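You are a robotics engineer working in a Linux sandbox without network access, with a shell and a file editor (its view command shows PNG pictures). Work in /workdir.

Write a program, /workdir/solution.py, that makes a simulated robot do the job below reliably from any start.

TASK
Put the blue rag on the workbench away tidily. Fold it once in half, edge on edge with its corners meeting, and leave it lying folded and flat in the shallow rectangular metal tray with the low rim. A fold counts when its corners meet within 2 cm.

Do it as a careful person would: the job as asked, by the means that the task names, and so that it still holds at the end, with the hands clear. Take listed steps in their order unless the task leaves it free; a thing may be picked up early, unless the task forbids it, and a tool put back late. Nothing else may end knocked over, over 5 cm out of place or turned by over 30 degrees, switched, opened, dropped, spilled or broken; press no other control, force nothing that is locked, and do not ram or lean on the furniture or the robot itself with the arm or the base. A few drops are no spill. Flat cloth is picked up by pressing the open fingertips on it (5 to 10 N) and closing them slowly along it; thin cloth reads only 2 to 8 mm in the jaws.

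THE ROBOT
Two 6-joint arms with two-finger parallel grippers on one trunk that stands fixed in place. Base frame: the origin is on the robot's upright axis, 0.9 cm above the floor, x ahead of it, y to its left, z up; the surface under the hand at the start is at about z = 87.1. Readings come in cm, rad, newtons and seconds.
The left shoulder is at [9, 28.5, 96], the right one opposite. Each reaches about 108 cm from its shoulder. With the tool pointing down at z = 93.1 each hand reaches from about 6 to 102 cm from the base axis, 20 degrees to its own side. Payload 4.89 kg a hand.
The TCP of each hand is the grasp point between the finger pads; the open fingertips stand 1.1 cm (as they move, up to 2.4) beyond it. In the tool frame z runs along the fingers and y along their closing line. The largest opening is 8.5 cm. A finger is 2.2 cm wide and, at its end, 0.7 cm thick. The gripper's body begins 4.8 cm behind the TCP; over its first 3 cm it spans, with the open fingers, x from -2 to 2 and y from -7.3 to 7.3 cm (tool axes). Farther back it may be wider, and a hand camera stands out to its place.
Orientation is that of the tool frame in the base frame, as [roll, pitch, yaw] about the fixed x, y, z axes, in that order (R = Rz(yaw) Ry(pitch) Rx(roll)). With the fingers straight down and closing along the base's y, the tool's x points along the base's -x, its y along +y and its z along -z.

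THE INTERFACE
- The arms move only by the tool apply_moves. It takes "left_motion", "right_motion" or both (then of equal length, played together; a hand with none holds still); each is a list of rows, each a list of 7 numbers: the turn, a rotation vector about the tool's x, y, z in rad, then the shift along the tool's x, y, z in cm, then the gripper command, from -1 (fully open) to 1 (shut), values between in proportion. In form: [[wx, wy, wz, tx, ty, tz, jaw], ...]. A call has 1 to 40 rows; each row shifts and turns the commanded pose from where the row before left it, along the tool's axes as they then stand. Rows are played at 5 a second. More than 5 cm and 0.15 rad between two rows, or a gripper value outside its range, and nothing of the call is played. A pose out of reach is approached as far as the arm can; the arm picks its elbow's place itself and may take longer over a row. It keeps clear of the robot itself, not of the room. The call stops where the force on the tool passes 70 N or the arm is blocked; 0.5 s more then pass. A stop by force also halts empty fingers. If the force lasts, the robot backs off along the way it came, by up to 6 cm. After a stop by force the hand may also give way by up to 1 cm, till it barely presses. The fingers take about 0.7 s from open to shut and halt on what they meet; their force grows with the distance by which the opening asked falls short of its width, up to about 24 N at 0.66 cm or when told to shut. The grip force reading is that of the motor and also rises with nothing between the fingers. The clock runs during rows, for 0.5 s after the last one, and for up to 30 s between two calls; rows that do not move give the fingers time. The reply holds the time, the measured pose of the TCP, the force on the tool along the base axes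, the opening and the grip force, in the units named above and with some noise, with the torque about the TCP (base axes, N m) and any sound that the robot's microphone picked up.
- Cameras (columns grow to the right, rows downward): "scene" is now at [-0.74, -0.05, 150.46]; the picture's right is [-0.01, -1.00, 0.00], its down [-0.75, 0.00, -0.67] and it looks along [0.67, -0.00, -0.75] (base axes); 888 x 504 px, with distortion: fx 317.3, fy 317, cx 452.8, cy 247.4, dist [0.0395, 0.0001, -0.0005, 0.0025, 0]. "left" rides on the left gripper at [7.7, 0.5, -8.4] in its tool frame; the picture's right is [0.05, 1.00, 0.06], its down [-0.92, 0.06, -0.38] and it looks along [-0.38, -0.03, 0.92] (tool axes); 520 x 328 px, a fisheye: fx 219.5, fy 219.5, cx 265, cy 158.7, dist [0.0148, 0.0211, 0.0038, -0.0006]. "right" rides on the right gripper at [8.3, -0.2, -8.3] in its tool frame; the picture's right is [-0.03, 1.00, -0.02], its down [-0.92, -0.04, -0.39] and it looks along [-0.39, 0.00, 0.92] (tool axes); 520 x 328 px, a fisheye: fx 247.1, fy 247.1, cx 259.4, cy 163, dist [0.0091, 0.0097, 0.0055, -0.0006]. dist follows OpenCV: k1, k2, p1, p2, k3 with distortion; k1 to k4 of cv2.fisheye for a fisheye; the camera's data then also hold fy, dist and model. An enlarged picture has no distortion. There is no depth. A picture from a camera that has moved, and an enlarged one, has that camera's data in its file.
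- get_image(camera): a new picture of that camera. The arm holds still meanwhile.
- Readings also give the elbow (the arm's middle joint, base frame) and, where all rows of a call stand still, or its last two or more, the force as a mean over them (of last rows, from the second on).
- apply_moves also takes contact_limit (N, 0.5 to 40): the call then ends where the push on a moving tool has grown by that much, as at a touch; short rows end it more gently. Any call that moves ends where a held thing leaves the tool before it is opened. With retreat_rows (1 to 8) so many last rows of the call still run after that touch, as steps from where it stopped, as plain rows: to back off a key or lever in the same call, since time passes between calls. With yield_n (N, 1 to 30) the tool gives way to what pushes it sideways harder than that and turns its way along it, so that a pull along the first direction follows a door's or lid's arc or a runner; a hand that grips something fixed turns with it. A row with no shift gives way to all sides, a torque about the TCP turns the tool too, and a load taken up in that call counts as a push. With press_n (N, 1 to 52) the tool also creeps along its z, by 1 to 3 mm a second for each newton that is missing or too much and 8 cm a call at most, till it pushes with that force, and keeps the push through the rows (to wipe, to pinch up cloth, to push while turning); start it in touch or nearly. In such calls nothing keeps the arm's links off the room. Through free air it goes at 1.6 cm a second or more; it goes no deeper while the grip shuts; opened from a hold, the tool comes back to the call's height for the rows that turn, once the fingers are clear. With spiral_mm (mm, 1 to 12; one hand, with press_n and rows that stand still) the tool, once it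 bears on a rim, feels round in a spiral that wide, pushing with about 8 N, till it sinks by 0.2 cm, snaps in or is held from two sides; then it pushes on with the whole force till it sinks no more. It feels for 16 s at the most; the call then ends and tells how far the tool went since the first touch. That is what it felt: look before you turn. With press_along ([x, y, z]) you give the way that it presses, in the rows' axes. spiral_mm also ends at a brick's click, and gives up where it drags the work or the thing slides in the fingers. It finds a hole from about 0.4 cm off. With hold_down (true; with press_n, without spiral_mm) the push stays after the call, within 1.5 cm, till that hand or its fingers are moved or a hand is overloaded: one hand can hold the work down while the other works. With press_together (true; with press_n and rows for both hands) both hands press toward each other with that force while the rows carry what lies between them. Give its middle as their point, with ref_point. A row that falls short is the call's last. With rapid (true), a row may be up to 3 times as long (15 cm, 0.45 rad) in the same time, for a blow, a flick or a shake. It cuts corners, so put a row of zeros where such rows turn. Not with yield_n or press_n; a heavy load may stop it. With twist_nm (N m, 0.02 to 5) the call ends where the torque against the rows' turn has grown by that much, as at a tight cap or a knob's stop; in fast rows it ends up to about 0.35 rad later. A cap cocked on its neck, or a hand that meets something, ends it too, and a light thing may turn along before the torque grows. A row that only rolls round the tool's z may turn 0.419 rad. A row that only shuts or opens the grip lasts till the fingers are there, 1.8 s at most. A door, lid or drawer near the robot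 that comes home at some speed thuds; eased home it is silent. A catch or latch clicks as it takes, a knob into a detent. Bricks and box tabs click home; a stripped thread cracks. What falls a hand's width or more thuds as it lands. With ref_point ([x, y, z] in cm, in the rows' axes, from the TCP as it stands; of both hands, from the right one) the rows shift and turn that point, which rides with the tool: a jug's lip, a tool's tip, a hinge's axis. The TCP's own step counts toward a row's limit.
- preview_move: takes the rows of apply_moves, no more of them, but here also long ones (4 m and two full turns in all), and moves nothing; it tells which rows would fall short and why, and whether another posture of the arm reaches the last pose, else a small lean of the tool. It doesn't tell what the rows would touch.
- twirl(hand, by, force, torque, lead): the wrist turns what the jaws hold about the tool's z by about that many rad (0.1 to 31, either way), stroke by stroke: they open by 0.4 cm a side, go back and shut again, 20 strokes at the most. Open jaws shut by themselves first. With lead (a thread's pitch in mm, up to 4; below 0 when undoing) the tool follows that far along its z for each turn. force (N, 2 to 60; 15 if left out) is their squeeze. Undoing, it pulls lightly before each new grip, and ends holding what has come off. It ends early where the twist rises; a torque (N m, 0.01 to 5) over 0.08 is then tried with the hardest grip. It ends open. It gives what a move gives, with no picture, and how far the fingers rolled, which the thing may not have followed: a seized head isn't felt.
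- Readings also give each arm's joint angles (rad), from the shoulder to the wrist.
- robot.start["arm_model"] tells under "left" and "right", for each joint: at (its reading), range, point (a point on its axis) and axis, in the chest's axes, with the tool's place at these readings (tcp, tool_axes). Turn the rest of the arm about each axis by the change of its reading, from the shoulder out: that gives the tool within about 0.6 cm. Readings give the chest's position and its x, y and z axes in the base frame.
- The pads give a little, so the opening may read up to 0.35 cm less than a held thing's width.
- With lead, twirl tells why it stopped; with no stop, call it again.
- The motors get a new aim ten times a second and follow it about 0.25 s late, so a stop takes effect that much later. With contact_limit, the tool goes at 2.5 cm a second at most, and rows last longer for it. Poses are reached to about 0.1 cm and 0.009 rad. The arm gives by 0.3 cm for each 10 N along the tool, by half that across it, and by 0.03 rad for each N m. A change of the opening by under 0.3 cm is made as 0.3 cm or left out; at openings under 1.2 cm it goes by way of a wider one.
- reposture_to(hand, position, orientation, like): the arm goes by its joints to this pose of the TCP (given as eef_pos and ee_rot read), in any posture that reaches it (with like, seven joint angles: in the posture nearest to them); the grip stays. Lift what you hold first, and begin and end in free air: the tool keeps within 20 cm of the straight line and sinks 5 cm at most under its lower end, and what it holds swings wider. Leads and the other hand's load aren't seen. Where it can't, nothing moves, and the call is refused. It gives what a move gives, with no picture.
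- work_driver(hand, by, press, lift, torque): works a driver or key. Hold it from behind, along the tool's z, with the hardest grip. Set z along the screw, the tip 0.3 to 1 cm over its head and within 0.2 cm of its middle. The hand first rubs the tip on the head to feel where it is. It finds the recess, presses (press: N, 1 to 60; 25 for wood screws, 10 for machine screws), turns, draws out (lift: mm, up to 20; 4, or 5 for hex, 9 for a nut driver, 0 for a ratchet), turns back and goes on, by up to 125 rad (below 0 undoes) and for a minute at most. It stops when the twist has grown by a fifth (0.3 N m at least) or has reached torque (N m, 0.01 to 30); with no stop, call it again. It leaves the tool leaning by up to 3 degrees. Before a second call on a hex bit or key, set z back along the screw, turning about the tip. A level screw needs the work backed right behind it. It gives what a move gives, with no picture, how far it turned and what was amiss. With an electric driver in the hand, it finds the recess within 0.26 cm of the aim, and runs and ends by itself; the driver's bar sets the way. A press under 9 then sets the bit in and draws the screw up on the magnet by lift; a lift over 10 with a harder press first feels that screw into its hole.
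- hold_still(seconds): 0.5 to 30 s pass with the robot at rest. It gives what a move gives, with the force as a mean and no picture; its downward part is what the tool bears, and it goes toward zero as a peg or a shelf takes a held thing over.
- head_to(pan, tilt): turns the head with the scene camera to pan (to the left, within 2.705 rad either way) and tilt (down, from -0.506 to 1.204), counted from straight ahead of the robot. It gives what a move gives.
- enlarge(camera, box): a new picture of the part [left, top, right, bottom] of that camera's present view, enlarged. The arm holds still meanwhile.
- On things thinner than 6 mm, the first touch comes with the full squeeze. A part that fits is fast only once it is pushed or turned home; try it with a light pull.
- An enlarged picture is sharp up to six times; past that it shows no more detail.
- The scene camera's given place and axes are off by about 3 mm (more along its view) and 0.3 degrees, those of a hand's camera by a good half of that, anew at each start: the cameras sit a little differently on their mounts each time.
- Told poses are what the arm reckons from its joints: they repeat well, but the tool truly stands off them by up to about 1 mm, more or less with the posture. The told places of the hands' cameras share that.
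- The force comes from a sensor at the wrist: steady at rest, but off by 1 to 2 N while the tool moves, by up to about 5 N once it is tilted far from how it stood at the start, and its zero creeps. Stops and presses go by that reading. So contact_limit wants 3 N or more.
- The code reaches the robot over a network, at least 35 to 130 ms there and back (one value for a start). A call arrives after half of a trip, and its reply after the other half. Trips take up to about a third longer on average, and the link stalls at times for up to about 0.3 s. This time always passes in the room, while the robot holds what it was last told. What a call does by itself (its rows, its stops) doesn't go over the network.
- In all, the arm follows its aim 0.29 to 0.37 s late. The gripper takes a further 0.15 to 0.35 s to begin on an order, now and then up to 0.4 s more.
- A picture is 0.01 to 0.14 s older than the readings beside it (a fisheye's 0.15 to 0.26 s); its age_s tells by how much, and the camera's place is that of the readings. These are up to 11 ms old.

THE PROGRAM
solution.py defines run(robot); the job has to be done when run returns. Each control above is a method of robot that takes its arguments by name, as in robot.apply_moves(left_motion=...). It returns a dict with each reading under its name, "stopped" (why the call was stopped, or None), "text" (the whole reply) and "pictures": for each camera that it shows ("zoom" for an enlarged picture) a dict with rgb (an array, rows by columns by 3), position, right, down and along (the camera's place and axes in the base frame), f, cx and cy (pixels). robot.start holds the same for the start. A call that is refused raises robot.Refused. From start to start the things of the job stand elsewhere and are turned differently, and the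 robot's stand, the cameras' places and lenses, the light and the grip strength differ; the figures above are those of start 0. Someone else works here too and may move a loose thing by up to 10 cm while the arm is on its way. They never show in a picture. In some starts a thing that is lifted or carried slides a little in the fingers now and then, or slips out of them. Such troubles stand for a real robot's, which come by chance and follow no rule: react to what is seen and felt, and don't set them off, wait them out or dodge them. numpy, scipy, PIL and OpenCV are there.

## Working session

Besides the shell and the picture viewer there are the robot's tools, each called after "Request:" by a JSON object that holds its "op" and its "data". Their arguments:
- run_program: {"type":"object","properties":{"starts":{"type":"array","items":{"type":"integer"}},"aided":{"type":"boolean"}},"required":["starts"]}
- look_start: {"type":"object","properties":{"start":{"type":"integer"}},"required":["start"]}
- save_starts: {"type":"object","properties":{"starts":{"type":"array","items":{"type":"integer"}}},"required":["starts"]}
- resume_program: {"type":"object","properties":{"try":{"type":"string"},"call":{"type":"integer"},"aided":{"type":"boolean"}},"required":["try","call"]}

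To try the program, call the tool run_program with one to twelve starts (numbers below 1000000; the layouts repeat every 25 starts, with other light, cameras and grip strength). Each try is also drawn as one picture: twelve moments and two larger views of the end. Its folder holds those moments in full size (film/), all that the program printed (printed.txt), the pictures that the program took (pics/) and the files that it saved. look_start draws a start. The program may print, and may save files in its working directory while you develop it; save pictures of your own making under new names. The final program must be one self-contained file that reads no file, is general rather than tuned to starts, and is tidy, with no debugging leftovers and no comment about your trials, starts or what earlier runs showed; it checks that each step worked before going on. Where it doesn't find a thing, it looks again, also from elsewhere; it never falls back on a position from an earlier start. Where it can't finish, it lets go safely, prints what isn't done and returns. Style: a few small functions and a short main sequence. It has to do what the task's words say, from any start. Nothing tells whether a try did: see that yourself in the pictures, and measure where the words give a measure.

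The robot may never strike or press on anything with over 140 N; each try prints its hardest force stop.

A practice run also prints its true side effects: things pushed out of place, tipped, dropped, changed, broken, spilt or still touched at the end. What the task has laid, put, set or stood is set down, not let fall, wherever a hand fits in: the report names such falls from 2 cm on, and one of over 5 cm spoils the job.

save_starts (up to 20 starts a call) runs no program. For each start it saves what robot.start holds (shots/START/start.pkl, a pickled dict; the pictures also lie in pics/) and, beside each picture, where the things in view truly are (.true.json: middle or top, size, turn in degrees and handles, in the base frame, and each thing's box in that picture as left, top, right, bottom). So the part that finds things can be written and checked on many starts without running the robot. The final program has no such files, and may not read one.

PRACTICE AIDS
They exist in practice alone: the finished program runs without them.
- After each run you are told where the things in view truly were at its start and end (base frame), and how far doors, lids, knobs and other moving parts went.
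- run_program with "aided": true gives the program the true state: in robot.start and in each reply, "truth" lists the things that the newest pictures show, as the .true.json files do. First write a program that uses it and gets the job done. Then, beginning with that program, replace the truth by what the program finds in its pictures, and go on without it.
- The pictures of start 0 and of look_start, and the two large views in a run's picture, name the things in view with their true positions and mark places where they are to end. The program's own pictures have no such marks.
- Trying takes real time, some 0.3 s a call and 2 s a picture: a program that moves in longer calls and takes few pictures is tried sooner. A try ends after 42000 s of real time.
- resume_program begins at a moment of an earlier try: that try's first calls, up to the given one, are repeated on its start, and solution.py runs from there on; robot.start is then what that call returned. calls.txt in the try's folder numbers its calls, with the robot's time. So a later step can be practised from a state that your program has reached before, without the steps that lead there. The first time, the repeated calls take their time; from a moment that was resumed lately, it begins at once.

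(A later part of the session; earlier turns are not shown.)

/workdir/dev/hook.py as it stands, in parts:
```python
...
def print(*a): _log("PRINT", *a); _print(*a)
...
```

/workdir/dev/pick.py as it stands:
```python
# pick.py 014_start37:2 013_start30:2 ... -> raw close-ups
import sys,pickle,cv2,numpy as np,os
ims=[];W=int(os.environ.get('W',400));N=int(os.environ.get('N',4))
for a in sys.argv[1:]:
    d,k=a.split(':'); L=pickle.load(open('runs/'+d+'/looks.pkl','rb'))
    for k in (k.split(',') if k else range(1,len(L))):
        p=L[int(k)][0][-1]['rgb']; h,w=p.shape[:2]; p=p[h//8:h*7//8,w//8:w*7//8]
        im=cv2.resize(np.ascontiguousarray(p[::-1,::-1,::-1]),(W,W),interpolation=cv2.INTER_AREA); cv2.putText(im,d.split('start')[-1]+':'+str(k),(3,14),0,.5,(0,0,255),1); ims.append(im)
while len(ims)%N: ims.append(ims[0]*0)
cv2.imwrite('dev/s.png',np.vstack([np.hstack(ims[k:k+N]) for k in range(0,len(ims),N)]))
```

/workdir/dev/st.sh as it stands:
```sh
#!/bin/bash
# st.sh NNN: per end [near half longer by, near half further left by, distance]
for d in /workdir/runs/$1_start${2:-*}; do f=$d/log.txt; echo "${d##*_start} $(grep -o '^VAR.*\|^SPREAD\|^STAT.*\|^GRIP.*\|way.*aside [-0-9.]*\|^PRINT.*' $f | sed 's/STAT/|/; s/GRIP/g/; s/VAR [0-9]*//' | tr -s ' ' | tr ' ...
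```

```bash
cd /workdir && dev/st.sh 020; dev/st.sh 022; diff dev/src_v6/c_act.py src/c_act.py | head -150
```

```text
175  {'gape': 2.0, 'f2': 14} g 0.2 0.2 | L [ 0.6 -0.4 0.7] R [ 0.2 -0.4 0.5] h1.1 way -1 aside 4.5 g 0.2 0.2 | L [-1.2 -0.3 1.2] R [-0.8 -0.4 0.9] h1.1  box 23.9x11.9 rag0.9 margin 2.0 
176  {'gape': 2.0, 'f2': 14} g 0.15 0.15 | L [ 0.6 -0.4 0.7] R [ 0.5 -0.4 0.7] h1.6 way -1 aside 3.0 g 0.15 0.15 | L [-0.2 -0.3 0.4] R [-0.2 -0.3 0.5] h1.4  box 24.7x12.8 rag0.9 margin 1.8 
178  {'gape': 2.0, 'cin': -0.7} g 0.23 0.23 | L [ 0.5 -0.3 0.6] R [ 0.3 -0.5 0.6] h1.2 way -1 aside 4.5 g 0.39 0.2 | L [ 0.2 -0.9 0.9] R [-0.5 -1.1 1.2] h1.0  box 24.9x12.4 rag0.9 margin 1.1 
181  {'gape': 2.0, 'cin': -0.7, 'f2': 14} g 0.15 0.12 | L [ 0.7 -0.4 0.8] R [ 0.2 -0.5 0.6] h1.3 way 1 aside 0.0 g 0.2 0.2 | L [ 0.8 -0.7 1.1] R [-0.5 -1.2 1.3] h1.1  box 24.6x12.1 rag1.1 margin 1.4 
183  {'gape': 2.4, 'f2': 14} g 0.15 0.25 | L [ 0.8 -0.4 0.9] R [ 0.4 -0.5 0.7] h1.8 way -1 aside 4.5 g 0.15 0.47 | L [-0.3 -0.2 0.4] R [-0. -0.2 0.3] h1.7  box 24.5x12.8 rag0.9 margin 1.9 
184  {'gape': 2.4, 'f2': 14} g 0.2 0.23 | L [ 0.8 -0.4 0.9] R [ 0.4 -0.5 0.7] h1.5 way 1 aside 0.0 g 0.49 0.2 | L [ 0.6 -0.7 0.9] R [-0.1 -0.8 0.9] h0.9  box 25.2x12.5 rag0.7 margin 1.0 
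186  {'gape': 2.4, 'cin': -0.7} g 0.2 0.15 | L [ 0.8 -0.5 0.9] R [ 0.3 -0.6 0.7] h1.6 way -1 aside 0.0 g 0.15 0.15 | L [-0.2 -0.6 0.6] R [-0.1 -0.5 0.5] h1.3  box 25.0x12.5 rag0.9 margin 1.5 
177  None SPREAD g 0.17 0.17 g 0.17 0.17 | L [ 0.9 -0.7 1.1] R [ 0.2 -0.4 0.5] h1.7 way -1 aside 6.0 g 0.17 0.17 | L [-0. -2. 2.] R [-3.1 -1.9 3.7] h1.5 SPREAD g 0.17 0.13 g 0.17 0.23 | L [ 0.6 -0.9 1.1] R [ 0.3 -0.8 0.9] h1.3 way -1 aside 4.5 g 0.17 0.17 | L [-0.1 -0.8 0.8] R [-0.4 -1.2 1.3] h1.5  box 24.9x12.6 rag1.0 margin 1.4 
179  {'side': 2.5} SPREAD g 0.15 0.15 g 0.24 0.21 | L [ 0.9 -0.3 1. ] R [ 0.2 -0.3 0.4] h1.7 way -1 aside 3.0 g 0.15 0.15 | L [ 0.1 -0.4 0.5] R [-0.2 -0.5 0.6] h1.0  box 24.5x12.3 rag1.0 margin 1.3 
180  None SPREAD g 0.15 0.23 g 0.15 0.15 | L [ 0.6 -0.9 1.1] R [ 0. -0.2 0.3] h1.4 way 1 aside 0.0 g 0.15 0.19 | L [ 0.6 -0.9 1.1] R [-0.1 -0.4 0.4] h0.6  box 25.0x12.4 rag1.0 margin 1.3 
182  {'side': 2.5} SPREAD g 0.2 0.44 g 0.2 0.4 | L [ 0.4 -0.9 1. ] R [0.4 0. 0.4] h1.5 way -1 aside 1.5 g 0.2 0.2 | L [-0.8 -0.9 1.2] R [-0.2 -0.1 0.3] h1.2  box 24.5x12.4 rag1.0 margin 1.8 
185  None SPREAD g 0.2 0.16 g 0.16 0.2 | L [ 0.8 -1. 1.3] R [ 0.5 -0.4 0.7] h2.5 way -1 aside 3.0 g 0.16 0.16 | L [-0. -0.9 0.9] R [-0.3 -0.7 0.8] h1.4  box 24.3x12.3 rag0.9 margin 1.6 
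187  None SPREAD g 0.11 0.17 g 0.2 0.17 | L [ 0.4 -0.2 0.5] R [ 0.5 -0.6 0.8] h1.1 way -1 aside 0.0 g 0.17 0.17 | L [-0.5 -0.3 0.6] R [-0.1 -0.8 0.8] h0.8  box 25.0x12.7 rag1.0 margin 1.5 
6,9c6,10
<     z: float                      # height of its top
<     spot: np.ndarray              # where the rag first lay, so there is room to spread it
<     size: float                   # the rag's side
<     rag_place: np.ndarray         # where to look for the rag first
---
>     z: float = BENCH_HEIGHTS.mean()   # height of its top
>     spot: np.ndarray = None           # where the rag first lay, so there is room to work on it
>     size: float = RAG_SIZE            # the rag's side
>     rag_place: np.ndarray = None      # where to look for the rag first
>     views: list = None                # the latest close-ups of the rag
13,15c14,16
<     crease: np.ndarray = None     # the way from the hems to the fold, as the rag was laid down
<     twist: float = 0.0            # of the hands in the latest grip
<     gape: float = 2.2             # the opening from which the fingers gather the cloth
---
>     crease: np.ndarray = None         # the way from the hems to the fold, as the rag was laid down
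>     twist: float = 0.0                # of the hands in the latest grip
>     gape: float = 2.2                 # the opening from which the fingers gather the cloth
16a18
>     folds: int = 0
59,61c61,63
< def survey(arms):
<     z = BENCH_HEIGHTS.mean()
<     pictures = rag_pictures(arms, spot_rag(arms, z), z)
---
> def survey(arms, bench):
>     """Finds the rag for the first time, and from it the bench's height."""
>     pictures = rag_pictures(arms, spot_rag(arms, bench.z), bench.z)
63,66c65,68
<     z = stereo_height(pictures, z + np.arange(-0.5, 0.6, 0.1), 0.25) - 0.4
<     rag = find_rag(pictures, z)
<     size = np.clip(np.sort(rag.sides)[2] + 0.4, 0.92 * RAG_SIZE, 1.08 * RAG_SIZE)
<     return Bench(z, (rag.outline.min(axis=0) + rag.outline.max(axis=0)) / 2, size, rag.centre)
---
>     bench.z = stereo_height(pictures, z + np.arange(-0.5, 0.6, 0.1), 0.25) - 0.4
>     rag = find_rag(pictures, bench.z)
>     bench.size = np.clip(np.sort(rag.sides)[2] + 0.5, 0.92 * RAG_SIZE, 1.08 * RAG_SIZE)
>     bench.spot = bench.rag_place = (rag.outline.min(axis=0) + rag.outline.max(axis=0)) / 2
83a86,91
> def glimpse_tray(arms, z):
>     """The tray as the hands see it from where they are, if need be with the head's help; or None."""
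>     pictures = [arms.picture(hand) for hand in SIDE]
>     return find_tray(pictures, z) or find_tray([*pictures, arms.picture("scene")], z)
> 
> 
84a93,94
>     if bench.spot is None:
>         survey(arms, bench)
87c97,98
<     bench.rag = find_rag(rag_pictures(arms, bench.rag_place, bench.z + 0.2), bench.z + 0.2)
---
>     bench.views = rag_pictures(arms, bench.rag_place, bench.z + CLOTH)
>     bench.rag = find_rag(bench.views, bench.z + CLOTH)
110c121
<     rag, size = bench.rag, bench.size
---
>     rag, size, slack = bench.rag, bench.size, 1.25 if bench.folds < 3 else 1.8
112,113c123,129
<     return (bench.crease is not None and short > size / 2 - 2.5 and long > size - 2.5
<             and rag.width < size / 2 + 2 and rag.length < size + 2 and rag.raggedness() < 2.2)
---
>     return (bench.crease is not None and rag.raggedness() < slack + 0.5
>             and size / 2 - slack - 1 < short and rag.width < size / 2 + slack
>             and size - slack - 1.4 < long and rag.length < size + slack + 0.8)
> 
> 
> def is_put_away(bench):
>     return is_folded(bench) and bench.tray.margin(bench.rag.outline) > -0.3
118c134
< P = dict(side=3.0, bite=1.0, f1=7, f2=9, unp=3.3, first=-0.35)
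---
> P = dict(bite=0.7, stilt=0.12)
200c216
< def pinch(arms, bench, pair, force=7):
---
> def pinch(arms, bench, pair):
207c223
<     slide_fingers(arms, pair, [*np.arange(1.3, bench.gape - 0.3, 0.45)[::-1], 0], force)
---
>     slide_fingers(arms, pair, [*np.arange(1.3, bench.gape - 0.3, 0.45)[::-1], 0], force=7)
217c233
<     openings = np.arange(1.3, bench.gape + P["unp"] - 2, 0.5)
---
>     openings = np.arange(1.3, bench.gape + 1.3, 0.5)
230a247,257
> def trail_down(arms, bench, holder):
>     """Draws the rag that hangs from one hand out along its free spot, and leaves it there."""
>     rise(arms, bench.z + 14)
>     bench.rag_place = bench.spot
>     rest = {hand: parked(hand, bench.z) for hand in SIDE}
>     arms.go(*({**rest, holder: Pose(at_height(bench.spot + [-2, out * SIDE[holder]], bench.z + up),
>                                     fingers_down(bench.twist), 0)}
>               for out, up in ((-13, 32), (-13, 26), (4, 6), (11, 1.5))), step=2)
>     arms.go({holder: arms.pose(holder).moved(opening=bench.gape)})
> 
> 
232,241c259,263
<     """Trails the rag, if it is still held, onto its free spot, and lifts the hands clear."""
<     holder = next(filter(arms.holds, SIDE), None)
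<     rise(arms, bench.z + (14 if holder else 0))
<     if holder:
<         bench.rag_place = bench.spot
<         rest = {hand: parked(hand, bench.z) for hand in SIDE}
<         arms.go(*({**rest, holder: Pose(at_height(bench.spot + [-2, out * SIDE[holder]], bench.z + up),
<                                         fingers_down(bench.twist), opening)}
<                   for out, up, opening in ((-13, 32, 0), (-13, 26, 0), (4, 6, 0), (11, 1.5, 0))), step=2)
<         arms.go({holder: arms.pose(holder).moved(opening=bench.gape)})
---
>     """Sets the rag down, if it is still held, and lifts the open hands clear."""
>     with suppress(Setback, StopIteration):
>         trail_down(arms, bench, next(filter(arms.holds, SIDE)))
>     with suppress(Setback):
>         arms.move(shifted(arms.poses(), UP, opening=4.0))
258,259c280,281
<             pair = Pair.between(*ends[::way], inset=P["side"], tilt=tilt).advanced(way * (1.2 - tilt))
<             yield doubt + 0.8 * abs(pair.yaw) + way * (1.2 if bench.spreads else P["first"]), pair, way
---
>             pair = Pair.between(*ends[::way], inset=2.9, tilt=tilt).advanced(way * (1.2 - tilt))
>             yield doubt + 0.8 * abs(pair.yaw) + way * (1.2 if bench.spreads else -0.35), pair, way
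289c311
< # ---------------------------------------------------------------- folding into the tray
---
> # ---------------------------------------------------------------- folding and putting away
340,346c362,364
< def line_grip(bench, *lines):
<     """A grip across both ends of the first of these lines that the hands can take."""
<     for left, right in (ends for line in lines for ends in permutations(line)):
<         pair = Pair.between(left, right, inset=2.0, twist=-np.pi / 2)
<         if can_pinch(bench, pair):
<             return pair
<     raise Setback("the rag cannot be taken where it lies")
---
> def bench_landing(pair, bench):
>     """A landing on the rag's free spot, with the hems drawn in over the bench's front edge."""
>     return Landing(replace(pair, place=bench.spot - bench.size / 4 * AHEAD, yaw=0.0), way=1, aside=0, tow=13)
349,359c367,372
< def carry_to_tray(arms, bench, pair, landing):
<     """Brings the hanging rag to where its landing begins, and follows the tray if that has moved."""
<     for looks_left in (2, 1, 0):
<         start = np.mean([pose.tip for pose in landing.waypoints(bench)[0].values()], axis=0)
<         before, pair = pair, replace(landing.over, place=start[:2])
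<         carry(arms, *before.swing(pair, start[2]), step=2)
<         tray = looks_left and find_tray([arms.picture(camera) for camera in SIDE], bench.z)
<         if not tray or tray.matches(bench.tray):
<             return landing
<         bench.tray = tray
<         landing = plan_landing(pair, bench)
---
> def line_grip(bench, lines):
```

```bash
cd /workdir && grep -v "^rag_pictures\|^find_tray" runs/023_start209/log.txt | sed -n 5,75p | cut -c1-215
```

```text
  16 t=10.5 n=10  l[52.0, 34.01, 118.19] F[ 0.7 -0.1 -0.4] w8.51 g0.0 r[74.26, -28.85, 119.13] F[0.3 1.3 0.5] w8.51 g0.1
  20 t=14.3 n=10  l[77.62, 13.15, 119.2] F[0.9 0.5 0. ] w8.51 g0.1 r[77.59, -10.79, 119.16] F[0.2 1.1 0. ] w8.51 g0.0
look c[78.1  1.2] A557 sides[23.3 23.5 23.4 23.6] box 24.7x24.2 rag1.0 skew0.2 ang[83 84 96 88] open True folded False margin -27.9 z 87.8 size 24.1
look 
FOLD
PINCH [78.2  0.8] yaw 0.01 span 19.5 tilt 0.0
  25 t=18.4 n=14  l[77.99, 10.53, 108.19] F[ 0.2 -0.2 -0.1] w2.16 g0.0 r[78.41, -8.93, 108.27] F[-0.2  0.6  0.7] w2.16 g0.1
  26 t=20.2 n=5  l[78.05, 10.5, 92.7] F[ 0.4 -0.4 -0.7] w2.16 g0.1 r[78.25, -8.97, 92.67] F[0.6 0.1 0.2] w2.16 g0.1
  27 t=22.5 n=12 {'contact_limit': 4} l[78.12, 10.48, 90.35] F[0.  0.1 1.5] w2.16 g0.2 r[78.3, -9.0, 90.32] F[0.9 0.3 0.5] w2.16 g0.1
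  27 TRUE [[65.9, -11.3, 87.8], [89.8, -10.9, 87.8], [89.6, 13.2, 87.8], [65.7, 12.8, 87.9]] h0.2 1.0 MEET [23.9 23.9]
misfit 0.0
misfit 0.0
  30 t=27.0 n=9 {'press_n': 7} l[78.08, 10.45, 90.34] F[-1.1  0.7  7.4] w0.2 g37.7 r[78.35, -9.0, 90.33] F[0.8 0.  5.7] w0.15 g38.2
  30 TRUE [[66.5, -11.1, 87.8], [88.4, -11.1, 87.8], [88.7, 13.0, 87.8], [66.8, 13.0, 87.9]] h1.2 0.94 MEET [21.9 21.9]
GRIP 0.2 0.15
  31 t=32.4 n=23  l[50.26, 10.75, 105.35] F[ 1.2  0.  -0.5] w0.2 g37.9 r[50.1, -8.66, 105.17] F[0.3 0.1 0.5] w0.15 g37.9
  31 TRUE [[50.1, -10.3, 90.8], [51.5, -11.0, 92.7], [51.0, 13.0, 92.0], [49.9, 13.7, 91.8]] h12.8 0.14 MEET [2.5 1.3]
  32 t=38.9 n=28  l[77.74, 10.65, 91.44] F[-0.2 -0.4 -0.7] w0.15 g37.6 r[77.72, -8.71, 91.49] F[ 0.4  0.7 -0.2] w0.15 g38.1
  32 TRUE [[65.1, -10.5, 87.8], [67.4, -11.1, 87.8], [66.6, 13.0, 87.9], [66.0, 13.6, 88.2]] h2.2 0.52 MEET [2.4 0.9]
  33 t=40.6 n=1  l[77.94, 10.63, 92.06] F[-0.1  0.3 -0.6] w2.16 g0.1 r[78.03, -8.7, 92.03] F[0.  0.3 0.5] w2.16 g0.0
  33 TRUE [[65.1, -10.6, 87.8], [67.5, -11.2, 87.8], [66.6, 12.9, 87.9], [65.9, 13.5, 88.2]] h2.0 0.53 MEET [2.5 1. ]
  34 t=41.8 n=2  l[79.09, 10.68, 95.42] F[ 0.6 -0.5 -1.3] w2.16 g0.1 r[78.92, -8.7, 95.49] F[ 0.6  0.6 -0.5] w2.16 g0.1
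  35 t=43.8 n=6  l[78.76, 10.76, 108.29] F[ 0.7  0.3 -1.2] w2.16 g0.1 r[78.65, -8.87, 108.32] F[ 0.4 -0.1  0.5] w2.16 g0.0
  36 t=45.8 n=3  l[78.28, 10.83, 115.39] F[ 0.2  0.1 -0.7] w8.51 g0.1 r[78.26, -8.58, 115.35] F[-0.1  0.4  0. ] w8.51 g0.1
  37 t=49.4 n=14  l[51.98, 34.06, 118.34] F[ 0.6 -0.3 -1.2] w8.51 g0.0 r[74.19, -28.96, 119.17] F[0.6 0.7 0.7] w8.51 g0.1
  41 t=52.7 n=9  l[72.95, 12.95, 119.25] F[-0.6  0.2 -0.8] w8.51 g0.0 r[73.06, -10.91, 119.38] F[-0.1  0.8  0.5] w8.51 g0.0
look c[71.9  1.2] A285 sides[12.8 23.3 11.9 23.3] box 24.6x12.9 rag0.8 skew1.0 ang[96 95 89 98] open False folded True margin -28.7 z 87.9 size 24.1
STAT L [0.7 0.6 1. ] R [2.4 0.6 2.5] h2.0
look 
PUT_IN_TRAY
SPREAD
PINCH [79.2  1.7] yaw 0.01 span 17.6 tilt 0.0
  46 t=55.6 n=4  l[79.26, 11.58, 108.32] F[ 0.3 -0.1 -1.2] w2.24 g0.1 r[79.26, -8.17, 108.33] F[ 0.6  0.5 -0.1] w2.16 g0.1
  47 t=57.4 n=5  l[79.08, 11.61, 92.91] F[ 0.6 -0.3 -0.9] w2.24 g0.1 r[79.22, -8.21, 92.77] F[0.6 0.4 0.3] w2.16 g0.1
  48 t=60.0 n=12 {'contact_limit': 4} l[79.17, 11.58, 90.22] F[0.3 0.6 0.4] w2.24 g0.1 r[79.18, -8.23, 90.08] F[0.5 0.4 1.8] w2.16 g0.1
misfit 0.0
misfit 0.0
  51 t=63.6 n=9 {'press_n': 7} l[79.22, 10.58, 90.21] F[-0.6  2.5  6.8] w0.0 g28.0 r[79.2, -7.27, 90.06] F[ 0.2 -2.1  5.4] w0.0 g28.4
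  52 t=66.8 n=12 {'press_n': 5} l[79.2, 12.01, 90.14] F[-0.7 -3.3  5.6] w3.37 g0.9 r[79.17, -8.72, 90.03] F[-0.2  2.6  4. ] w3.28 g0.5
PRINT Setback: the fingers caught no cloth
LET_GO
  53 t=68.4 n=1  l[79.17, 12.16, 90.89] F[ 0.1  0.3 -1. ] w3.96 g0.0 r[79.16, -8.81, 90.77] F[0.2 0.6 0.1] w4.07 g0.1
  54 t=70.6 n=7  l[79.25, 12.05, 108.17] F[ 0.   0.8 -0.5] w3.96 g0.1 r[79.18, -8.78, 108.1] F[ 0.2  0.2 -0.7] w4.07 g0.1
  55 t=73.7 n=11  l[51.86, 33.92, 118.22] F[ 0.4  0.  -1.1] w8.47 g0.2 r[77.24, -21.08, 119.08] F[0.1 1.2 0.9] w8.47 g0.1
  58 t=76.0 n=3  l[52.05, 33.99, 118.1] F[ 0.4  0.2 -1. ] w8.47 g0.0 r[74.21, -29.18, 119.04] F[0.7 1.  1.4] w8.47 g0.1
  62 t=79.4 n=9  l[72.67, 13.15, 119.14] F[0.7 0.  0.1] w8.47 g0.1 r[72.86, -10.79, 119.22] F[-0.2 -0.3  0.5] w8.47 g0.0
look c[72.   1.2] A288 sides[12.9 23.3 12.  23.4] box 24.7x12.9 rag0.8 skew1.1 ang[98 93 86 96] open False folded True margin -28.7 z 87.8 size 24.1
STAT L [0.7 0.6 1. ] R [2.4 0.6 2.5] h2.0
look 
PUT_IN_TRAY
plan_landing yaw 0.20 way 1 aside 0.0 cost 0.34
PINCH [77.5  1.7] yaw 0.00 span 19.3 tilt -0.12
  67 t=85.2 n=14  l[79.35, 11.29, 108.23] F[ 0.3  0.3 -0.6] w3.08 g0.1 r[79.2, -7.96, 108.16] F[0.3 0.3 0.8] w3.08 g0.0
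  68 t=87.2 n=5  l[79.32, 11.3, 93.39] F[ 0.5  0.2 -1.3] w3.08 g0.2 r[79.28, -7.99, 93.26] F[0.1 0.3 0.2] w3.08 g0.1
  69 t=89.9 n=14 {'contact_limit': 4} l[79.42, 11.35, 90.39] F[0.4 0.2 0.9] w3.08 g0.0 r[79.37, -7.9, 90.41] F[0.4 0.5 0.1] w3.08 g0.0
  69 TRUE [[65.3, -10.6, 87.8], [67.5, -11.2, 87.8], [66.6, 12.9, 87.9], [66.2, 13.6, 88.2]] h1.3 0.54 MEET [2.3 0.9]
misfit 0.0
misfit 0.0
  72 t=93.3 n=11 {'press_n': 7} l[77.93, 11.29, 90.35] F[2.2 0.6 5.2] w0.0 g29.3 r[77.82, -7.92, 90.22] F[1.9 0.2 5.4] w0.0 g30.3
  72 TRUE [[65.3, -10.7, 87.8], [67.2, -11.2, 87.8], [66.4, 12.9, 88.0], [66.2, 13.5, 88.2]] h1.2 0.54 MEET [2.  0.7]
  73 t=96.9 n=14 {'press_n': 5} l[79.95, 11.34, 89.96] F[-1.4  0.2  3.4] w4.4 g0.2 r[79.96, -7.89, 89.98] F[-0.6  0.2  4. ] w4.36 g0.3
  73 TRUE [[64.9, -9.3, 87.8], [66.8, -10.1, 87.8], [68.5, 14.0, 88.0], [68.3, 14.6, 88.2]] h1.2 0.54 MEET [2.1 0.7]
PRINT Setback: the fingers caught no cloth
LET_GO
  74 t=98.5 n=1  l[79.94, 11.34, 90.69] F[ 0.5 -0.8 -1. ] w4.0 g0.1 r[79.96, -7.9, 90.81] F[-0.3  0.3  0.1] w4.05 g0.0
  74 TRUE [[64.9, -9.3, 87.8], [66.8, -10.0, 87.8], [68.7, 14.1, 87.9], [68.4, 14.7, 88.2]] h1.3 0.53 MEET [2.  0.7]
  75 t=100.9 n=8  l[79.9, 11.35, 108.45] F[-0.2  0.1 -1.3] w4.0 g0.0 r[79.8, -7.99, 108.38] F[0.1 0.8 0. ] w4.05 g0.1
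  76 t=104.5 n=14  l[52.01, 34.01, 118.36] F[ 0.7  0.  -1. ] w8.47 g0.0 r[74.36, -28.99, 119.38] F[ 0.8  1.1 -0.2] w8.51 g0.1
  80 t=107.9 n=9  l[72.75, 13.12, 119.4] F[-0.2  0.3  0.2] w8.47 g0.1 r[72.76, -10.82, 119.46] F[0.  0.5 0.7] w8.51 g0.0
look c[72.8  1.8] A278 sides[12.6 23.1 11.5 23.6] box 24.5x12.6 rag0.7 skew1.3 ang[94 89 89 96] open False folded True margin -29.3 z 88.0 size 24.1
STAT L [0.3 0.6 0.7] R [1.9 0.5 2. ] h1.3
```

```bash
cd /workdir && W=500 N=3 python3 dev/pick.py 023_start209:2,5 023_start205:4 023_start201:2,3 023_start200:2
```

```text
(no output)
```

View /workdir/dev/s.png

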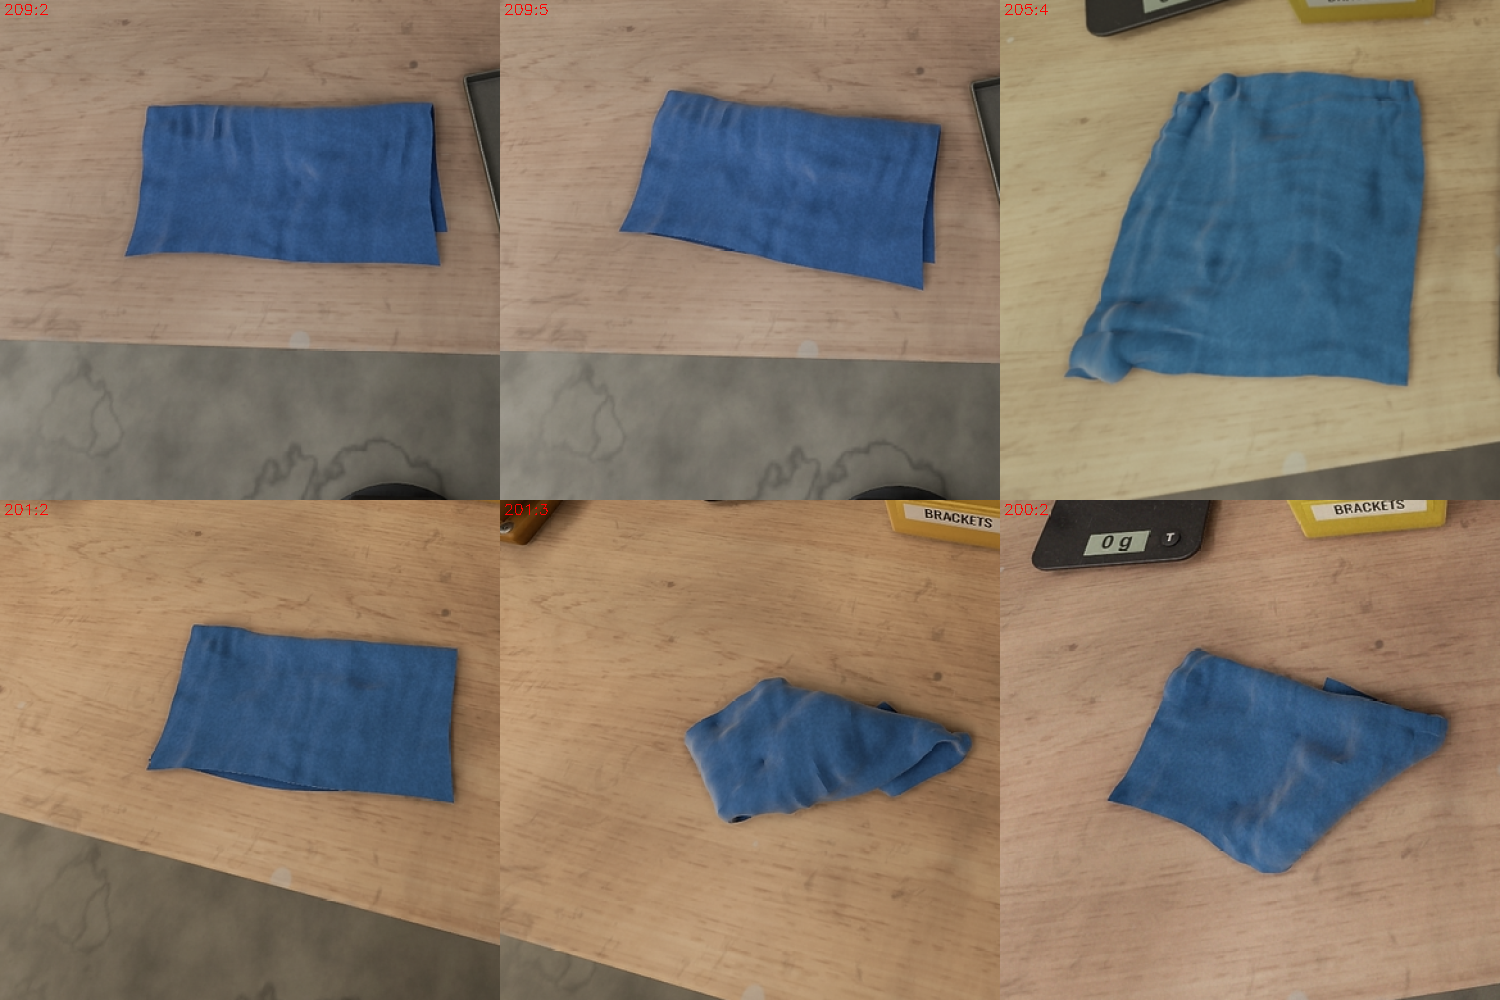

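```bash
cd /workdir && cat > dev/t10.py <<'E'
import re,glob,sys,numpy as np
np.set_printoptions(precision=2,suppress=True,linewidth=200)
rows=[]
for f in sorted(sum([glob.glob(f'runs/{n}_*/log.txt') for n in sys.argv[1:]],[])):
    L=open(f).read().split('\n'); C=None; st=0
    for l in L:
        if l.startswith('FOLD'): st=1
        m=re.search(r'TRUE (\[\[.*\]\])',l)
        if m:
            C=np.array(eval(m.group(1)))
            if st==2: C1=C; st=3
        if st==1 and 'press_n' in l and C is not None:
            H=np.array([eval(x) for x in re.findall(r' [lr](\[[-0-9., ]*\])',l)])[:,:2]; C0=C; W=re.findall(r' w([0-9.]+)',l); st=2
        if st==3 and l.startswith('STAT'):
            S=[np.array(x.split(),float) for x in re.findall(r'\[([^]]*)\]',l)]
            v=(H[0]-H[1])/np.linalg.norm(H[0]-H[1]); u=np.array([v[1],-v[0]]); c=H.mean(0)
            a=(C0[:,:2]-c)@u; s=(C0[:,:2]-c)@v; a1=(C1[:,:2]-c)@u
            for k,sd in enumerate((1,-1)):
                n,fa=np.argmax(sd*s-a),np.argmax(sd*s+a)
                rows.append((-(a[n]+a[fa])/2, 'LR'[k], f.split('/')[1], -(a1[n]+a1[fa]), S[k], W[k], a[fa]-a[n]-a1[fa]+a1[n]))
            st=0
for r in sorted(rows,key=lambda r:(r[1],r[0])): print('%s %s off %.2f after pinch %.1f gathered %.1f w %s ->'%(r[1],r[2][-3:],r[0],r[3],r[6],r[5]),r[4])
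E
python3 dev/t10.py 020 022 023
```

```text
L 187 off -0.11 after pinch 0.1 gathered 2.1 w 0.2 -> [ 0.4 -0.2  0.5]
L 182 off -0.02 after pinch 0.1 gathered 1.7 w 0.2 -> [ 0.4 -0.9  1. ]
L 203 off -0.00 after pinch 0.2 gathered 2.0 w 0.35 -> [ 0.6 -0.4  0.7]
L 177 off 0.09 after pinch 0.2 gathered 2.0 w 0.17 -> [ 0.6 -0.9  1.1]
L 186 off 0.15 after pinch 0.4 gathered 2.3 w 0.2 -> [ 0.8 -0.5  0.9]
L 178 off 0.19 after pinch 0.5 gathered 1.9 w 0.23 -> [ 0.5 -0.3  0.6]
L 185 off 0.20 after pinch 0.5 gathered 2.1 w 0.16 -> [ 0.8 -1.   1.3]
L 175 off 0.21 after pinch 0.6 gathered 2.0 w 0.2 -> [ 0.6 -0.4  0.7]
L 184 off 0.28 after pinch 0.4 gathered 2.2 w 0.2 -> [ 0.8 -0.4  0.9]
L 183 off 0.30 after pinch 0.5 gathered 2.1 w 0.15 -> [ 0.8 -0.4  0.9]
L 177 off 0.30 after pinch 0.4 gathered 2.0 w 0.17 -> [ 0.9 -0.7  1.1]
L 176 off 0.30 after pinch 0.6 gathered 2.0 w 0.15 -> [ 0.6 -0.4  0.7]
L 180 off 0.32 after pinch 0.6 gathered 2.0 w 0.15 -> [ 0.6 -0.9  1.1]
L 181 off 0.36 after pinch 0.5 gathered 2.0 w 0.15 -> [ 0.7 -0.4  0.8]
L 209 off 0.39 after pinch 0.6 gathered 2.0 w 0.2 -> [0.7 0.6 1. ]
L 211 off 0.41 after pinch 0.8 gathered 2.0 w 0.14 -> [ 0.8 -0.1  0.8]
L 201 off 0.41 after pinch 0.5 gathered 2.1 w 0.2 -> [ 0.7 -0.4  0.8]
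L 206 off 0.42 after pinch 0.5 gathered 2.1 w 0.15 -> [ 0.6 -0.4  0.7]
L 179 off 0.43 after pinch 0.6 gathered 1.7 w 0.24 -> [ 0.9 -0.3  1. ]
L 205 off 0.45 after pinch 0.9 gathered 2.3 w 0.16 -> [-0.6  1.3  1.5]
R 205 off -0.10 after pinch 0.0 gathered 2.0 w 0.16 -> [0.7 0.5 0.9]
R 187 off 0.04 after pinch 0.2 gathered 1.9 w 0.17 -> [ 0.5 -0.6  0.8]
R 203 off 0.15 after pinch 0.2 gathered 1.9 w 0.25 -> [ 0.3 -0.4  0.5]
R 179 off 0.19 after pinch -0.0 gathered 1.4 w 0.21 -> [ 0.2 -0.3  0.4]
R 178 off 0.21 after pinch 0.3 gathered 1.9 w 0.23 -> [ 0.3 -0.5  0.6]
R 186 off 0.24 after pinch 0.2 gathered 2.1 w 0.15 -> [ 0.3 -0.6  0.7]
R 184 off 0.27 after pinch 0.3 gathered 2.0 w 0.23 -> [ 0.4 -0.5  0.7]
R 183 off 0.29 after pinch 0.3 gathered 1.9 w 0.25 -> [ 0.4 -0.5  0.7]
R 177 off 0.31 after pinch 0.4 gathered 1.6 w 0.17 -> [ 0.2 -0.4  0.5]
R 175 off 0.36 after pinch 0.4 gathered 1.9 w 0.2 -> [ 0.2 -0.4  0.5]
R 206 off 0.37 after pinch 0.2 gathered 1.9 w 0.15 -> [ 0.2 -0.5  0.6]
R 182 off 0.37 after pinch 0.6 gathered 1.8 w 0.4 -> [0.4 0.  0.4]
R 185 off 0.38 after pinch 0.1 gathered 1.9 w 0.2 -> [ 0.5 -0.4  0.7]
R 180 off 0.40 after pinch 0.3 gathered 1.5 w 0.15 -> [ 0.  -0.2  0.3]
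R 177 off 0.41 after pinch 0.6 gathered 1.4 w 0.23 -> [ 0.3 -0.8  0.9]
R 176 off 0.45 after pinch 0.1 gathered 1.6 w 0.15 -> [ 0.5 -0.4  0.7]
R 201 off 0.48 after pinch 0.7 gathered 1.7 w 0.31 -> [ 0.2 -0.5  0.6]
R 181 off 0.48 after pinch 0.6 gathered 1.8 w 0.12 -> [ 0.2 -0.5  0.6]
R 211 off 0.49 after pinch 0.6 gathered 2.2 w 0.36 -> [ 1.2 -0.1  1.2]
R 209 off 0.53 after pinch 1.9 gathered 2.0 w 0.15 -> [2.4 0.6 2.5]
```

```bash
cd /workdir && cat > dev/t11.py <<'E'
import re,glob,sys,numpy as np
np.set_printoptions(precision=1,suppress=True,linewidth=200)
rows=[]
for f in sorted(sum([glob.glob(f'runs/{n}_*/log.txt') for n in sys.argv[1:]],[])):
    L=open(f).read().split('\n'); C=None; st=0; S0=None
    for l in L:
        if l.startswith('plan_landing'):
            land=' '.join(l.split()[1:7])
            if st==0: st=1
        if l.startswith('SPREAD'): st=0
        m=re.search(r'TRUE (\[\[.*\]\])',l)
        if m:
            C=np.array(eval(m.group(1)))
            if st==3: C2=C; st=4
            if st==2: C1=C; st=3
        if st==1 and 'press_n' in l and C is not None:
            H=np.array([eval(x) for x in re.findall(r' [lr](\[[-0-9., ]*\])',l)])[:,:2]; C0=C; W=re.findall(r' w([0-9.]+)',l); st=2; F=re.search(r"press_n': (\d+)",l).group(1); C2=C1=C
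        if l.startswith('STAT'):
            S=[np.array(x.split(),float) for x in re.findall(r'\[([^]]*)\]',l)]
            if st>=2:
              v=(H[0]-H[1])/np.linalg.norm(H[0]-H[1]); u=np.array([v[1],-v[0]]); c=H.mean(0)
              a=(C0[:,:2]-c)@u; s=(C0[:,:2]-c)@v; a1=(C1[:,:2]-c)@u
              for k,sd in enumerate((1,-1)):
                e=sd*s>0
                if e.sum()==2: rows.append((-a[e].mean(), 'LR'[k], f.split('/')[1][-3:], -a1[e].mean(), F, W[k], S0[k][:2], S[k][:2]-S0[k][:2], np.ptp(C2[e][:,2]), land))
            st=0; S0=S
for r in sorted(rows,key=lambda r:r[0]): print('hem-tcp %.1f %s %s after %.1f F%s w%s'%r[:6],r[6],'d',r[7],'hang dz %.1f'%r[8],r[9])
E
python3 dev/t11.py 020 022 023 | awk '!/ 209 / || n++<6'
```

```text
hem-tcp 10.1 L 187 after 10.0 F9 w0.17 [ 0.4 -0.2] d [-0.9 -0.1] hang dz 0.2 yaw 1.17 way -1 aside 0.0
hem-tcp 10.1 L 183 after 10.0 F14 w0.15 [ 0.8 -0.4] d [-1.1  0.2] hang dz 0.1 yaw 1.74 way -1 aside 4.5
hem-tcp 10.2 L 179 after 10.3 F9 w0.15 [ 0.9 -0.3] d [-0.8 -0.1] hang dz 0.1 yaw 1.68 way -1 aside 3.0
hem-tcp 10.3 R 179 after 10.7 F9 w0.15 [ 0.2 -0.3] d [-0.4 -0.2] hang dz 0.0 yaw 1.68 way -1 aside 3.0
hem-tcp 10.3 R 183 after 10.3 F14 w0.47 [ 0.4 -0.5] d [-0.4  0.3] hang dz 0.1 yaw 1.74 way -1 aside 4.5
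hem-tcp 10.3 L 175 after 10.2 F14 w0.2 [ 0.6 -0.4] d [-1.8  0.1] hang dz 0.4 yaw 1.52 way -1 aside 4.5
hem-tcp 10.3 L 177 after 10.4 F9 w0.17 [ 0.9 -0.7] d [-0.9 -1.3] hang dz 0.0 yaw 1.39 way -1 aside 6.0
hem-tcp 10.4 L 184 after 10.4 F14 w0.49 [ 0.8 -0.4] d [-0.2 -0.3] hang dz 0.1 yaw 0.20 way 1 aside 0.0
hem-tcp 10.4 L 177 after 10.4 F9 w0.17 [ 0.6 -0.9] d [-0.7  0.1] hang dz 0.1 yaw 1.39 way -1 aside 4.5
hem-tcp 10.4 L 182 after 10.4 F9 w0.2 [ 0.4 -0.9] d [-1.2  0. ] hang dz 0.6 yaw 1.62 way -1 aside 1.5
hem-tcp 10.5 L 176 after 10.4 F14 w0.15 [ 0.6 -0.4] d [-0.8  0.1] hang dz 0.2 yaw 1.40 way -1 aside 3.0
hem-tcp 10.6 L 185 after 10.6 F9 w0.16 [ 0.8 -1. ] d [-0.8  0.1] hang dz 0.5 yaw 1.69 way -1 aside 3.0
hem-tcp 10.6 R 175 after 10.3 F14 w0.2 [ 0.2 -0.4] d [-1.  0.] hang dz 0.6 yaw 1.52 way -1 aside 4.5
hem-tcp 10.6 L 178 after 10.4 F7 w0.39 [ 0.5 -0.3] d [-0.3 -0.6] hang dz 0.0 yaw 1.62 way -1 aside 4.5
hem-tcp 10.6 R 187 after 10.5 F9 w0.17 [ 0.5 -0.6] d [-0.6 -0.2] hang dz 0.1 yaw 1.17 way -1 aside 0.0
hem-tcp 10.6 L 180 after 10.5 F9 w0.15 [ 0.6 -0.9] d [0. 0.] hang dz 0.1 yaw -0.17 way 1 aside 0.0
hem-tcp 10.7 L 186 after 10.8 F7 w0.15 [ 0.8 -0.5] d [-1.  -0.1] hang dz 0.2 yaw 1.66 way -1 aside 0.0
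hem-tcp 10.7 R 182 after 10.6 F9 w0.2 [0.4 0. ] d [-0.6 -0.1] hang dz 0.1 yaw 1.62 way -1 aside 1.5
hem-tcp 10.7 R 184 after 10.5 F14 w0.2 [ 0.4 -0.5] d [-0.5 -0.3] hang dz 0.6 yaw 0.20 way 1 aside 0.0
hem-tcp 10.7 R 176 after 10.6 F14 w0.15 [ 0.5 -0.4] d [-0.7  0.1] hang dz 0.0 yaw 1.40 way -1 aside 3.0
hem-tcp 10.7 R 177 after 10.6 F9 w0.17 [ 0.3 -0.8] d [-0.7 -0.4] hang dz 0.1 yaw 1.39 way -1 aside 4.5
hem-tcp 10.7 R 178 after 10.7 F7 w0.2 [ 0.3 -0.5] d [-0.8 -0.6] hang dz 0.5 yaw 1.62 way -1 aside 4.5
hem-tcp 10.7 R 177 after 10.4 F9 w0.17 [ 0.2 -0.4] d [-3.3 -1.5] hang dz 2.0 yaw 1.39 way -1 aside 6.0
hem-tcp 10.7 L 181 after 10.5 F14 w0.2 [ 0.7 -0.4] d [ 0.1 -0.3] hang dz 0.5 yaw 0.30 way 1 aside 0.0
hem-tcp 10.8 L 203 after 11.0 F7 w0.2 [ 0.6 -0.4] d [-0.4 -0.3] hang dz 0.4 yaw 1.63 way -1 aside 3.0
hem-tcp 10.8 R 186 after 10.8 F7 w0.15 [ 0.3 -0.6] d [-0.4  0.1] hang dz 0.0 yaw 1.66 way -1 aside 0.0
hem-tcp 10.8 R 185 after 10.7 F9 w0.16 [ 0.5 -0.4] d [-0.8 -0.3] hang dz 0.2 yaw 1.69 way -1 aside 3.0
hem-tcp 10.9 L 206 after 10.9 F7 w0.15 [ 0.6 -0.4] d [ 0.7 -0.5] hang dz 0.2 yaw 0.28 way 1 aside 0.0
hem-tcp 10.9 R 180 after 10.7 F9 w0.19 [ 0.  -0.2] d [-0.1 -0.2] hang dz 0.3 yaw -0.17 way 1 aside 0.0
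hem-tcp 10.9 R 206 after 10.9 F7 w0.15 [ 0.2 -0.5] d [ 0.  -0.5] hang dz 0.0 yaw 0.28 way 1 aside 0.0
hem-tcp 10.9 R 181 after 10.4 F14 w0.2 [ 0.2 -0.5] d [-0.7 -0.7] hang dz 0.8 yaw 0.30 way 1 aside 0.0
hem-tcp 11.1 R 211 after 10.8 F7 w0.11 [ 1.2 -0.1] d [-1.5 -0.7] hang dz 0.2 yaw 1.67 way -1 aside 0.0
hem-tcp 11.1 R 203 after 11.1 F7 w0.2 [ 0.3 -0.4] d [-0.3 -0.4] hang dz 0.0 yaw 1.63 way -1 aside 3.0
hem-tcp 11.2 L 211 after 11.3 F7 w0.11 [ 0.8 -0.1] d [-0.6 -0.7] hang dz 0.5 yaw 1.67 way -1 aside 0.0
hem-tcp 11.4 L 209 after 11.8 F7 w0.0 [0.3 0.6] d [-0.2  0.1] hang dz 0.2 yaw 0.19 way 1 aside 0.0
hem-tcp 11.4 L 209 after 11.7 F7 w0.0 [0.  0.7] d [-0.2  0. ] hang dz 0.2 yaw 0.21 way 1 aside 0.0
hem-tcp 11.4 L 209 after 11.7 F7 w0.0 [0.  0.6] d [-0.1  0.1] hang dz 0.2 yaw 0.21 way 1 aside 0.0
hem-tcp 11.4 R 209 after 11.7 F7 w0.0 [1.8 0.6] d [-0.1  0.1] hang dz 0.0 yaw 0.22 way 1 aside 0.0
hem-tcp 11.4 R 209 after 11.8 F7 w0.0 [1.6 0.6] d [0.  0.1] hang dz 0.0 yaw 0.21 way 1 aside 0.0
hem-tcp 11.4 R 209 after 11.6 F7 w0.0 [2.4 0.6] d [-0.5 -0.1] hang dz 0.0 yaw 0.20 way 1 aside 0.0
```

```bash
cd /workdir && grep -v "^rag_pictures\|^find_tray\|^misfit\|^look $" runs/023_start205/log.txt | awk '/^STAT/{p=1} p' | grep "TRUE\|PINCH\|GRIP\|^look\|STAT\|press_n': 7" | head -30 | cut -c1-200;  grep -B3 "^STAT" runs/023_start205/log.txt | grep "^look c"; echo;  grep -v "^rag_pictures\|^find_tray\|^misfit\|^look $" runs/022_start177/log.txt | awk '/^STAT/{p++} p>1' | grep "TRUE\|PINCH\|GRIP\|^look\|STAT\|press_n': 7" | head -10 | cut -c1-200
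```

```text
STAT L [-0.6  1.3  1.5] R [0.7 0.5 0.9] h1.5
PINCH [74.5  0. ] yaw 0.02 span 17.5 tilt 0.35
  111 TRUE [[65.6, 12.6, 89.0], [63.7, -10.8, 88.8], [64.4, -11.3, 88.7], [65.0, 11.3, 89.3]] h1.4 0.51 MEET [0.9 1.5]
  114 t=185.0 n=9 {'press_n': 7} l[73.65, 8.81, 91.22] F[0.  2.4 7.3] w0.16 g37.0 r[73.94, -8.81, 91.22] F[-0.9 -1.1  6.4] w0.29 g6.3
  114 TRUE [[66.9, 12.0, 88.5], [64.7, -11.2, 88.7], [65.2, -11.6, 88.6], [66.2, 10.9, 89.3]] h2.2 0.46 MEET [0.6 1.5]
GRIP 0.16 0.29
  115 TRUE [[47.8, 12.0, 108.3], [47.6, -7.8, 106.5], [51.4, -11.2, 101.3], [46.4, 9.7, 101.6]] h12.8 0.28 MEET [7.3 7.2]
  116 TRUE [[78.2, 12.3, 88.9], [76.9, -9.0, 88.9], [71.8, -12.2, 88.8], [70.4, 10.4, 89.8]] h4.0 0.5 MEET [6.  8.1]
  117 TRUE [[78.7, 12.3, 88.5], [78.4, -9.0, 88.9], [73.3, -12.1, 88.7], [71.8, 10.5, 89.7]] h3.3 0.5 MEET [6.  7.2]
  118 TRUE [[78.7, 12.3, 88.5], [78.5, -8.9, 88.9], [73.4, -12.1, 88.7], [71.8, 10.5, 89.7]] h3.3 0.5 MEET [6.  7.2]
  119 TRUE [[78.7, 12.6, 88.5], [78.5, -8.9, 88.8], [73.4, -12.1, 88.7], [71.8, 10.5, 89.7]] h3.2 0.51 MEET [6.  7.3]
  120 TRUE [[78.1, 12.4, 88.6], [78.0, -9.9, 88.8], [73.3, -12.8, 88.7], [72.1, 9.8, 89.8]] h2.0 0.54 MEET [5.5 6.6]
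  121 TRUE [[78.1, 12.2, 88.5], [78.0, -9.8, 88.8], [73.4, -12.8, 88.7], [72.1, 9.8, 89.8]] h2.4 0.54 MEET [5.5 6.6]
look c[78.1 -0.6] A276 sides[10.4 23.8 12.9 20. ] box 25.0x12.6 rag2.6 skew3.8 ang[105  89 117 127  93] open False folded False margin -31.6 z 88.6 size 23.5
PINCH [83.  -0.2] yaw 0.01 span 18.2 tilt 0.35
  141 t=227.9 n=9 {'press_n': 7} l[82.29, 9.03, 91.16] F[-0.5  1.7  6.9] w0.16 g37.3 r[82.36, -9.31, 91.21] F[-1.6  0.9  7.1] w0.29 g10.3
  141 TRUE [[78.8, 12.1, 88.5], [78.3, -9.4, 89.1], [74.3, -12.9, 88.6], [72.7, 9.7, 89.8]] h2.4 0.49 MEET [5.3 6.7]
GRIP 0.16 0.29
  142 TRUE [[48.3, 12.0, 108.5], [46.3, -7.9, 109.9], [46.0, -12.2, 106.3], [46.2, 8.6, 102.0]] h11.9 0.3 MEET [5.6 7.6]
  143 TRUE [[79.1, 11.9, 88.5], [77.3, -8.5, 89.5], [74.0, -12.7, 88.5], [72.0, 9.7, 89.8]] h3.2 0.5 MEET [5.4 7.5]
  144 TRUE [[79.6, 12.4, 88.5], [78.9, -8.4, 89.1], [75.4, -12.6, 88.5], [73.5, 9.8, 89.8]] h2.4 0.5 MEET [5.5 6.8]
  145 TRUE [[79.6, 12.4, 88.5], [78.9, -8.4, 89.0], [75.4, -12.6, 88.5], [73.5, 9.8, 89.8]] h2.4 0.5 MEET [5.5 6.8]
  146 TRUE [[79.6, 12.5, 88.5], [78.9, -8.4, 88.9], [75.5, -12.7, 88.5], [73.5, 9.8, 89.8]] h2.3 0.5 MEET [5.5 6.8]
  147 TRUE [[79.4, 13.0, 88.6], [79.0, -8.6, 88.7], [74.9, -12.2, 88.7], [74.0, 10.3, 89.9]] h1.8 0.53 MEET [5.5 6.2]
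  148 TRUE [[79.4, 12.8, 88.5], [78.9, -8.6, 88.7], [74.9, -12.2, 88.7], [74.0, 10.2, 89.9]] h2.0 0.53 MEET [5.4 6.2]
look c[79.8 -0.2] A272 sides[10.3 23.6 12.3 19.7] box 24.9x12.5 rag2.9 skew3.8 ang[105  91 108 125  93] open False folded False margin -32.1 z 88.7 size 23.5
PINCH [84.4  0.3] yaw 0.02 span 17.8 tilt 0.35
  165 TRUE [[79.4, 12.8, 88.6], [78.9, -8.6, 88.7], [74.9, -12.3, 88.7], [74.0, 10.2, 89.9]] h1.9 0.53 MEET [5.4 6.1]
  168 t=271.2 n=9 {'press_n': 7} l[83.67, 9.18, 91.17] F[-0.3  1.9  7.2] w0.16 g38.0 r[83.95, -8.65, 91.22] F[-1.1 -1.2  5.8] w0.32 g6.0
  168 TRUE [[80.2, 12.2, 88.5], [79.1, -8.4, 88.8], [75.7, -12.6, 88.5], [74.4, 9.9, 89.7]] h2.4 0.49 MEET [5.4 6.4]
look c[69.7 -0.1] A255 sides[11.6 23.3  9.3 22.9] box 24.4x11.9 rag1.3 skew0.8 ang[97 94 90 94] open False folded False margin -30.0 z 88.5 size 23.5

STAT L [-0. -2.  2.] R [-3.1 -1.9  3.7] h1.5
PINCH [ 75.3 -19.3] yaw 1.41 span 17.4 tilt 0.35
  90 TRUE [[88.5, -23.7, 89.4], [87.3, -20.3, 88.7], [63.6, -16.5, 88.7], [65.7, -16.9, 88.7]] h1.5 0.55 MEET [3.7 2.1]
  93 t=156.8 n=9 {'press_n': 7} l[66.62, -18.37, 91.19] F[-1.5 -0.6  7.6] w0.17 g96.0 r[83.84, -21.67, 91.28] F[ 1.4 -0.1  7.8] w0.13 g92.6
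  93 TRUE [[88.1, -23.1, 89.2], [85.7, -20.4, 88.7], [65.9, -16.9, 88.7], [66.9, -17.5, 88.6]] h1.9 0.5 MEET [3.6 1.2]
GRIP 0.17 0.13
  94 TRUE [[54.8, -14.4, 95.2], [54.2, -12.0, 113.0], [50.4, 6.9, 113.3], [48.9, 5.9, 93.3]] h21.4 0.24 MEET [18.  20.1]
  95 TRUE [[47.2, -10.4, 95.2], [47.3, -7.9, 113.1], [48.0, 11.4, 113.3], [46.1, 10.5, 93.3]] h21.5 0.24 MEET [18.1 20.1]
  96 TRUE [[57.1, -10.9, 88.3], [78.5, -8.0, 90.4], [79.5, 11.4, 91.0], [56.6, 12.6, 88.3]] h4.2 0.92 MEET [19.4 23.5]
  97 TRUE [[60.0, -10.8, 88.3], [82.5, -8.1, 88.4], [83.2, 11.5, 89.2], [59.9, 12.8, 88.3]] h2.0 0.93 MEET [19.6 23.6]
```

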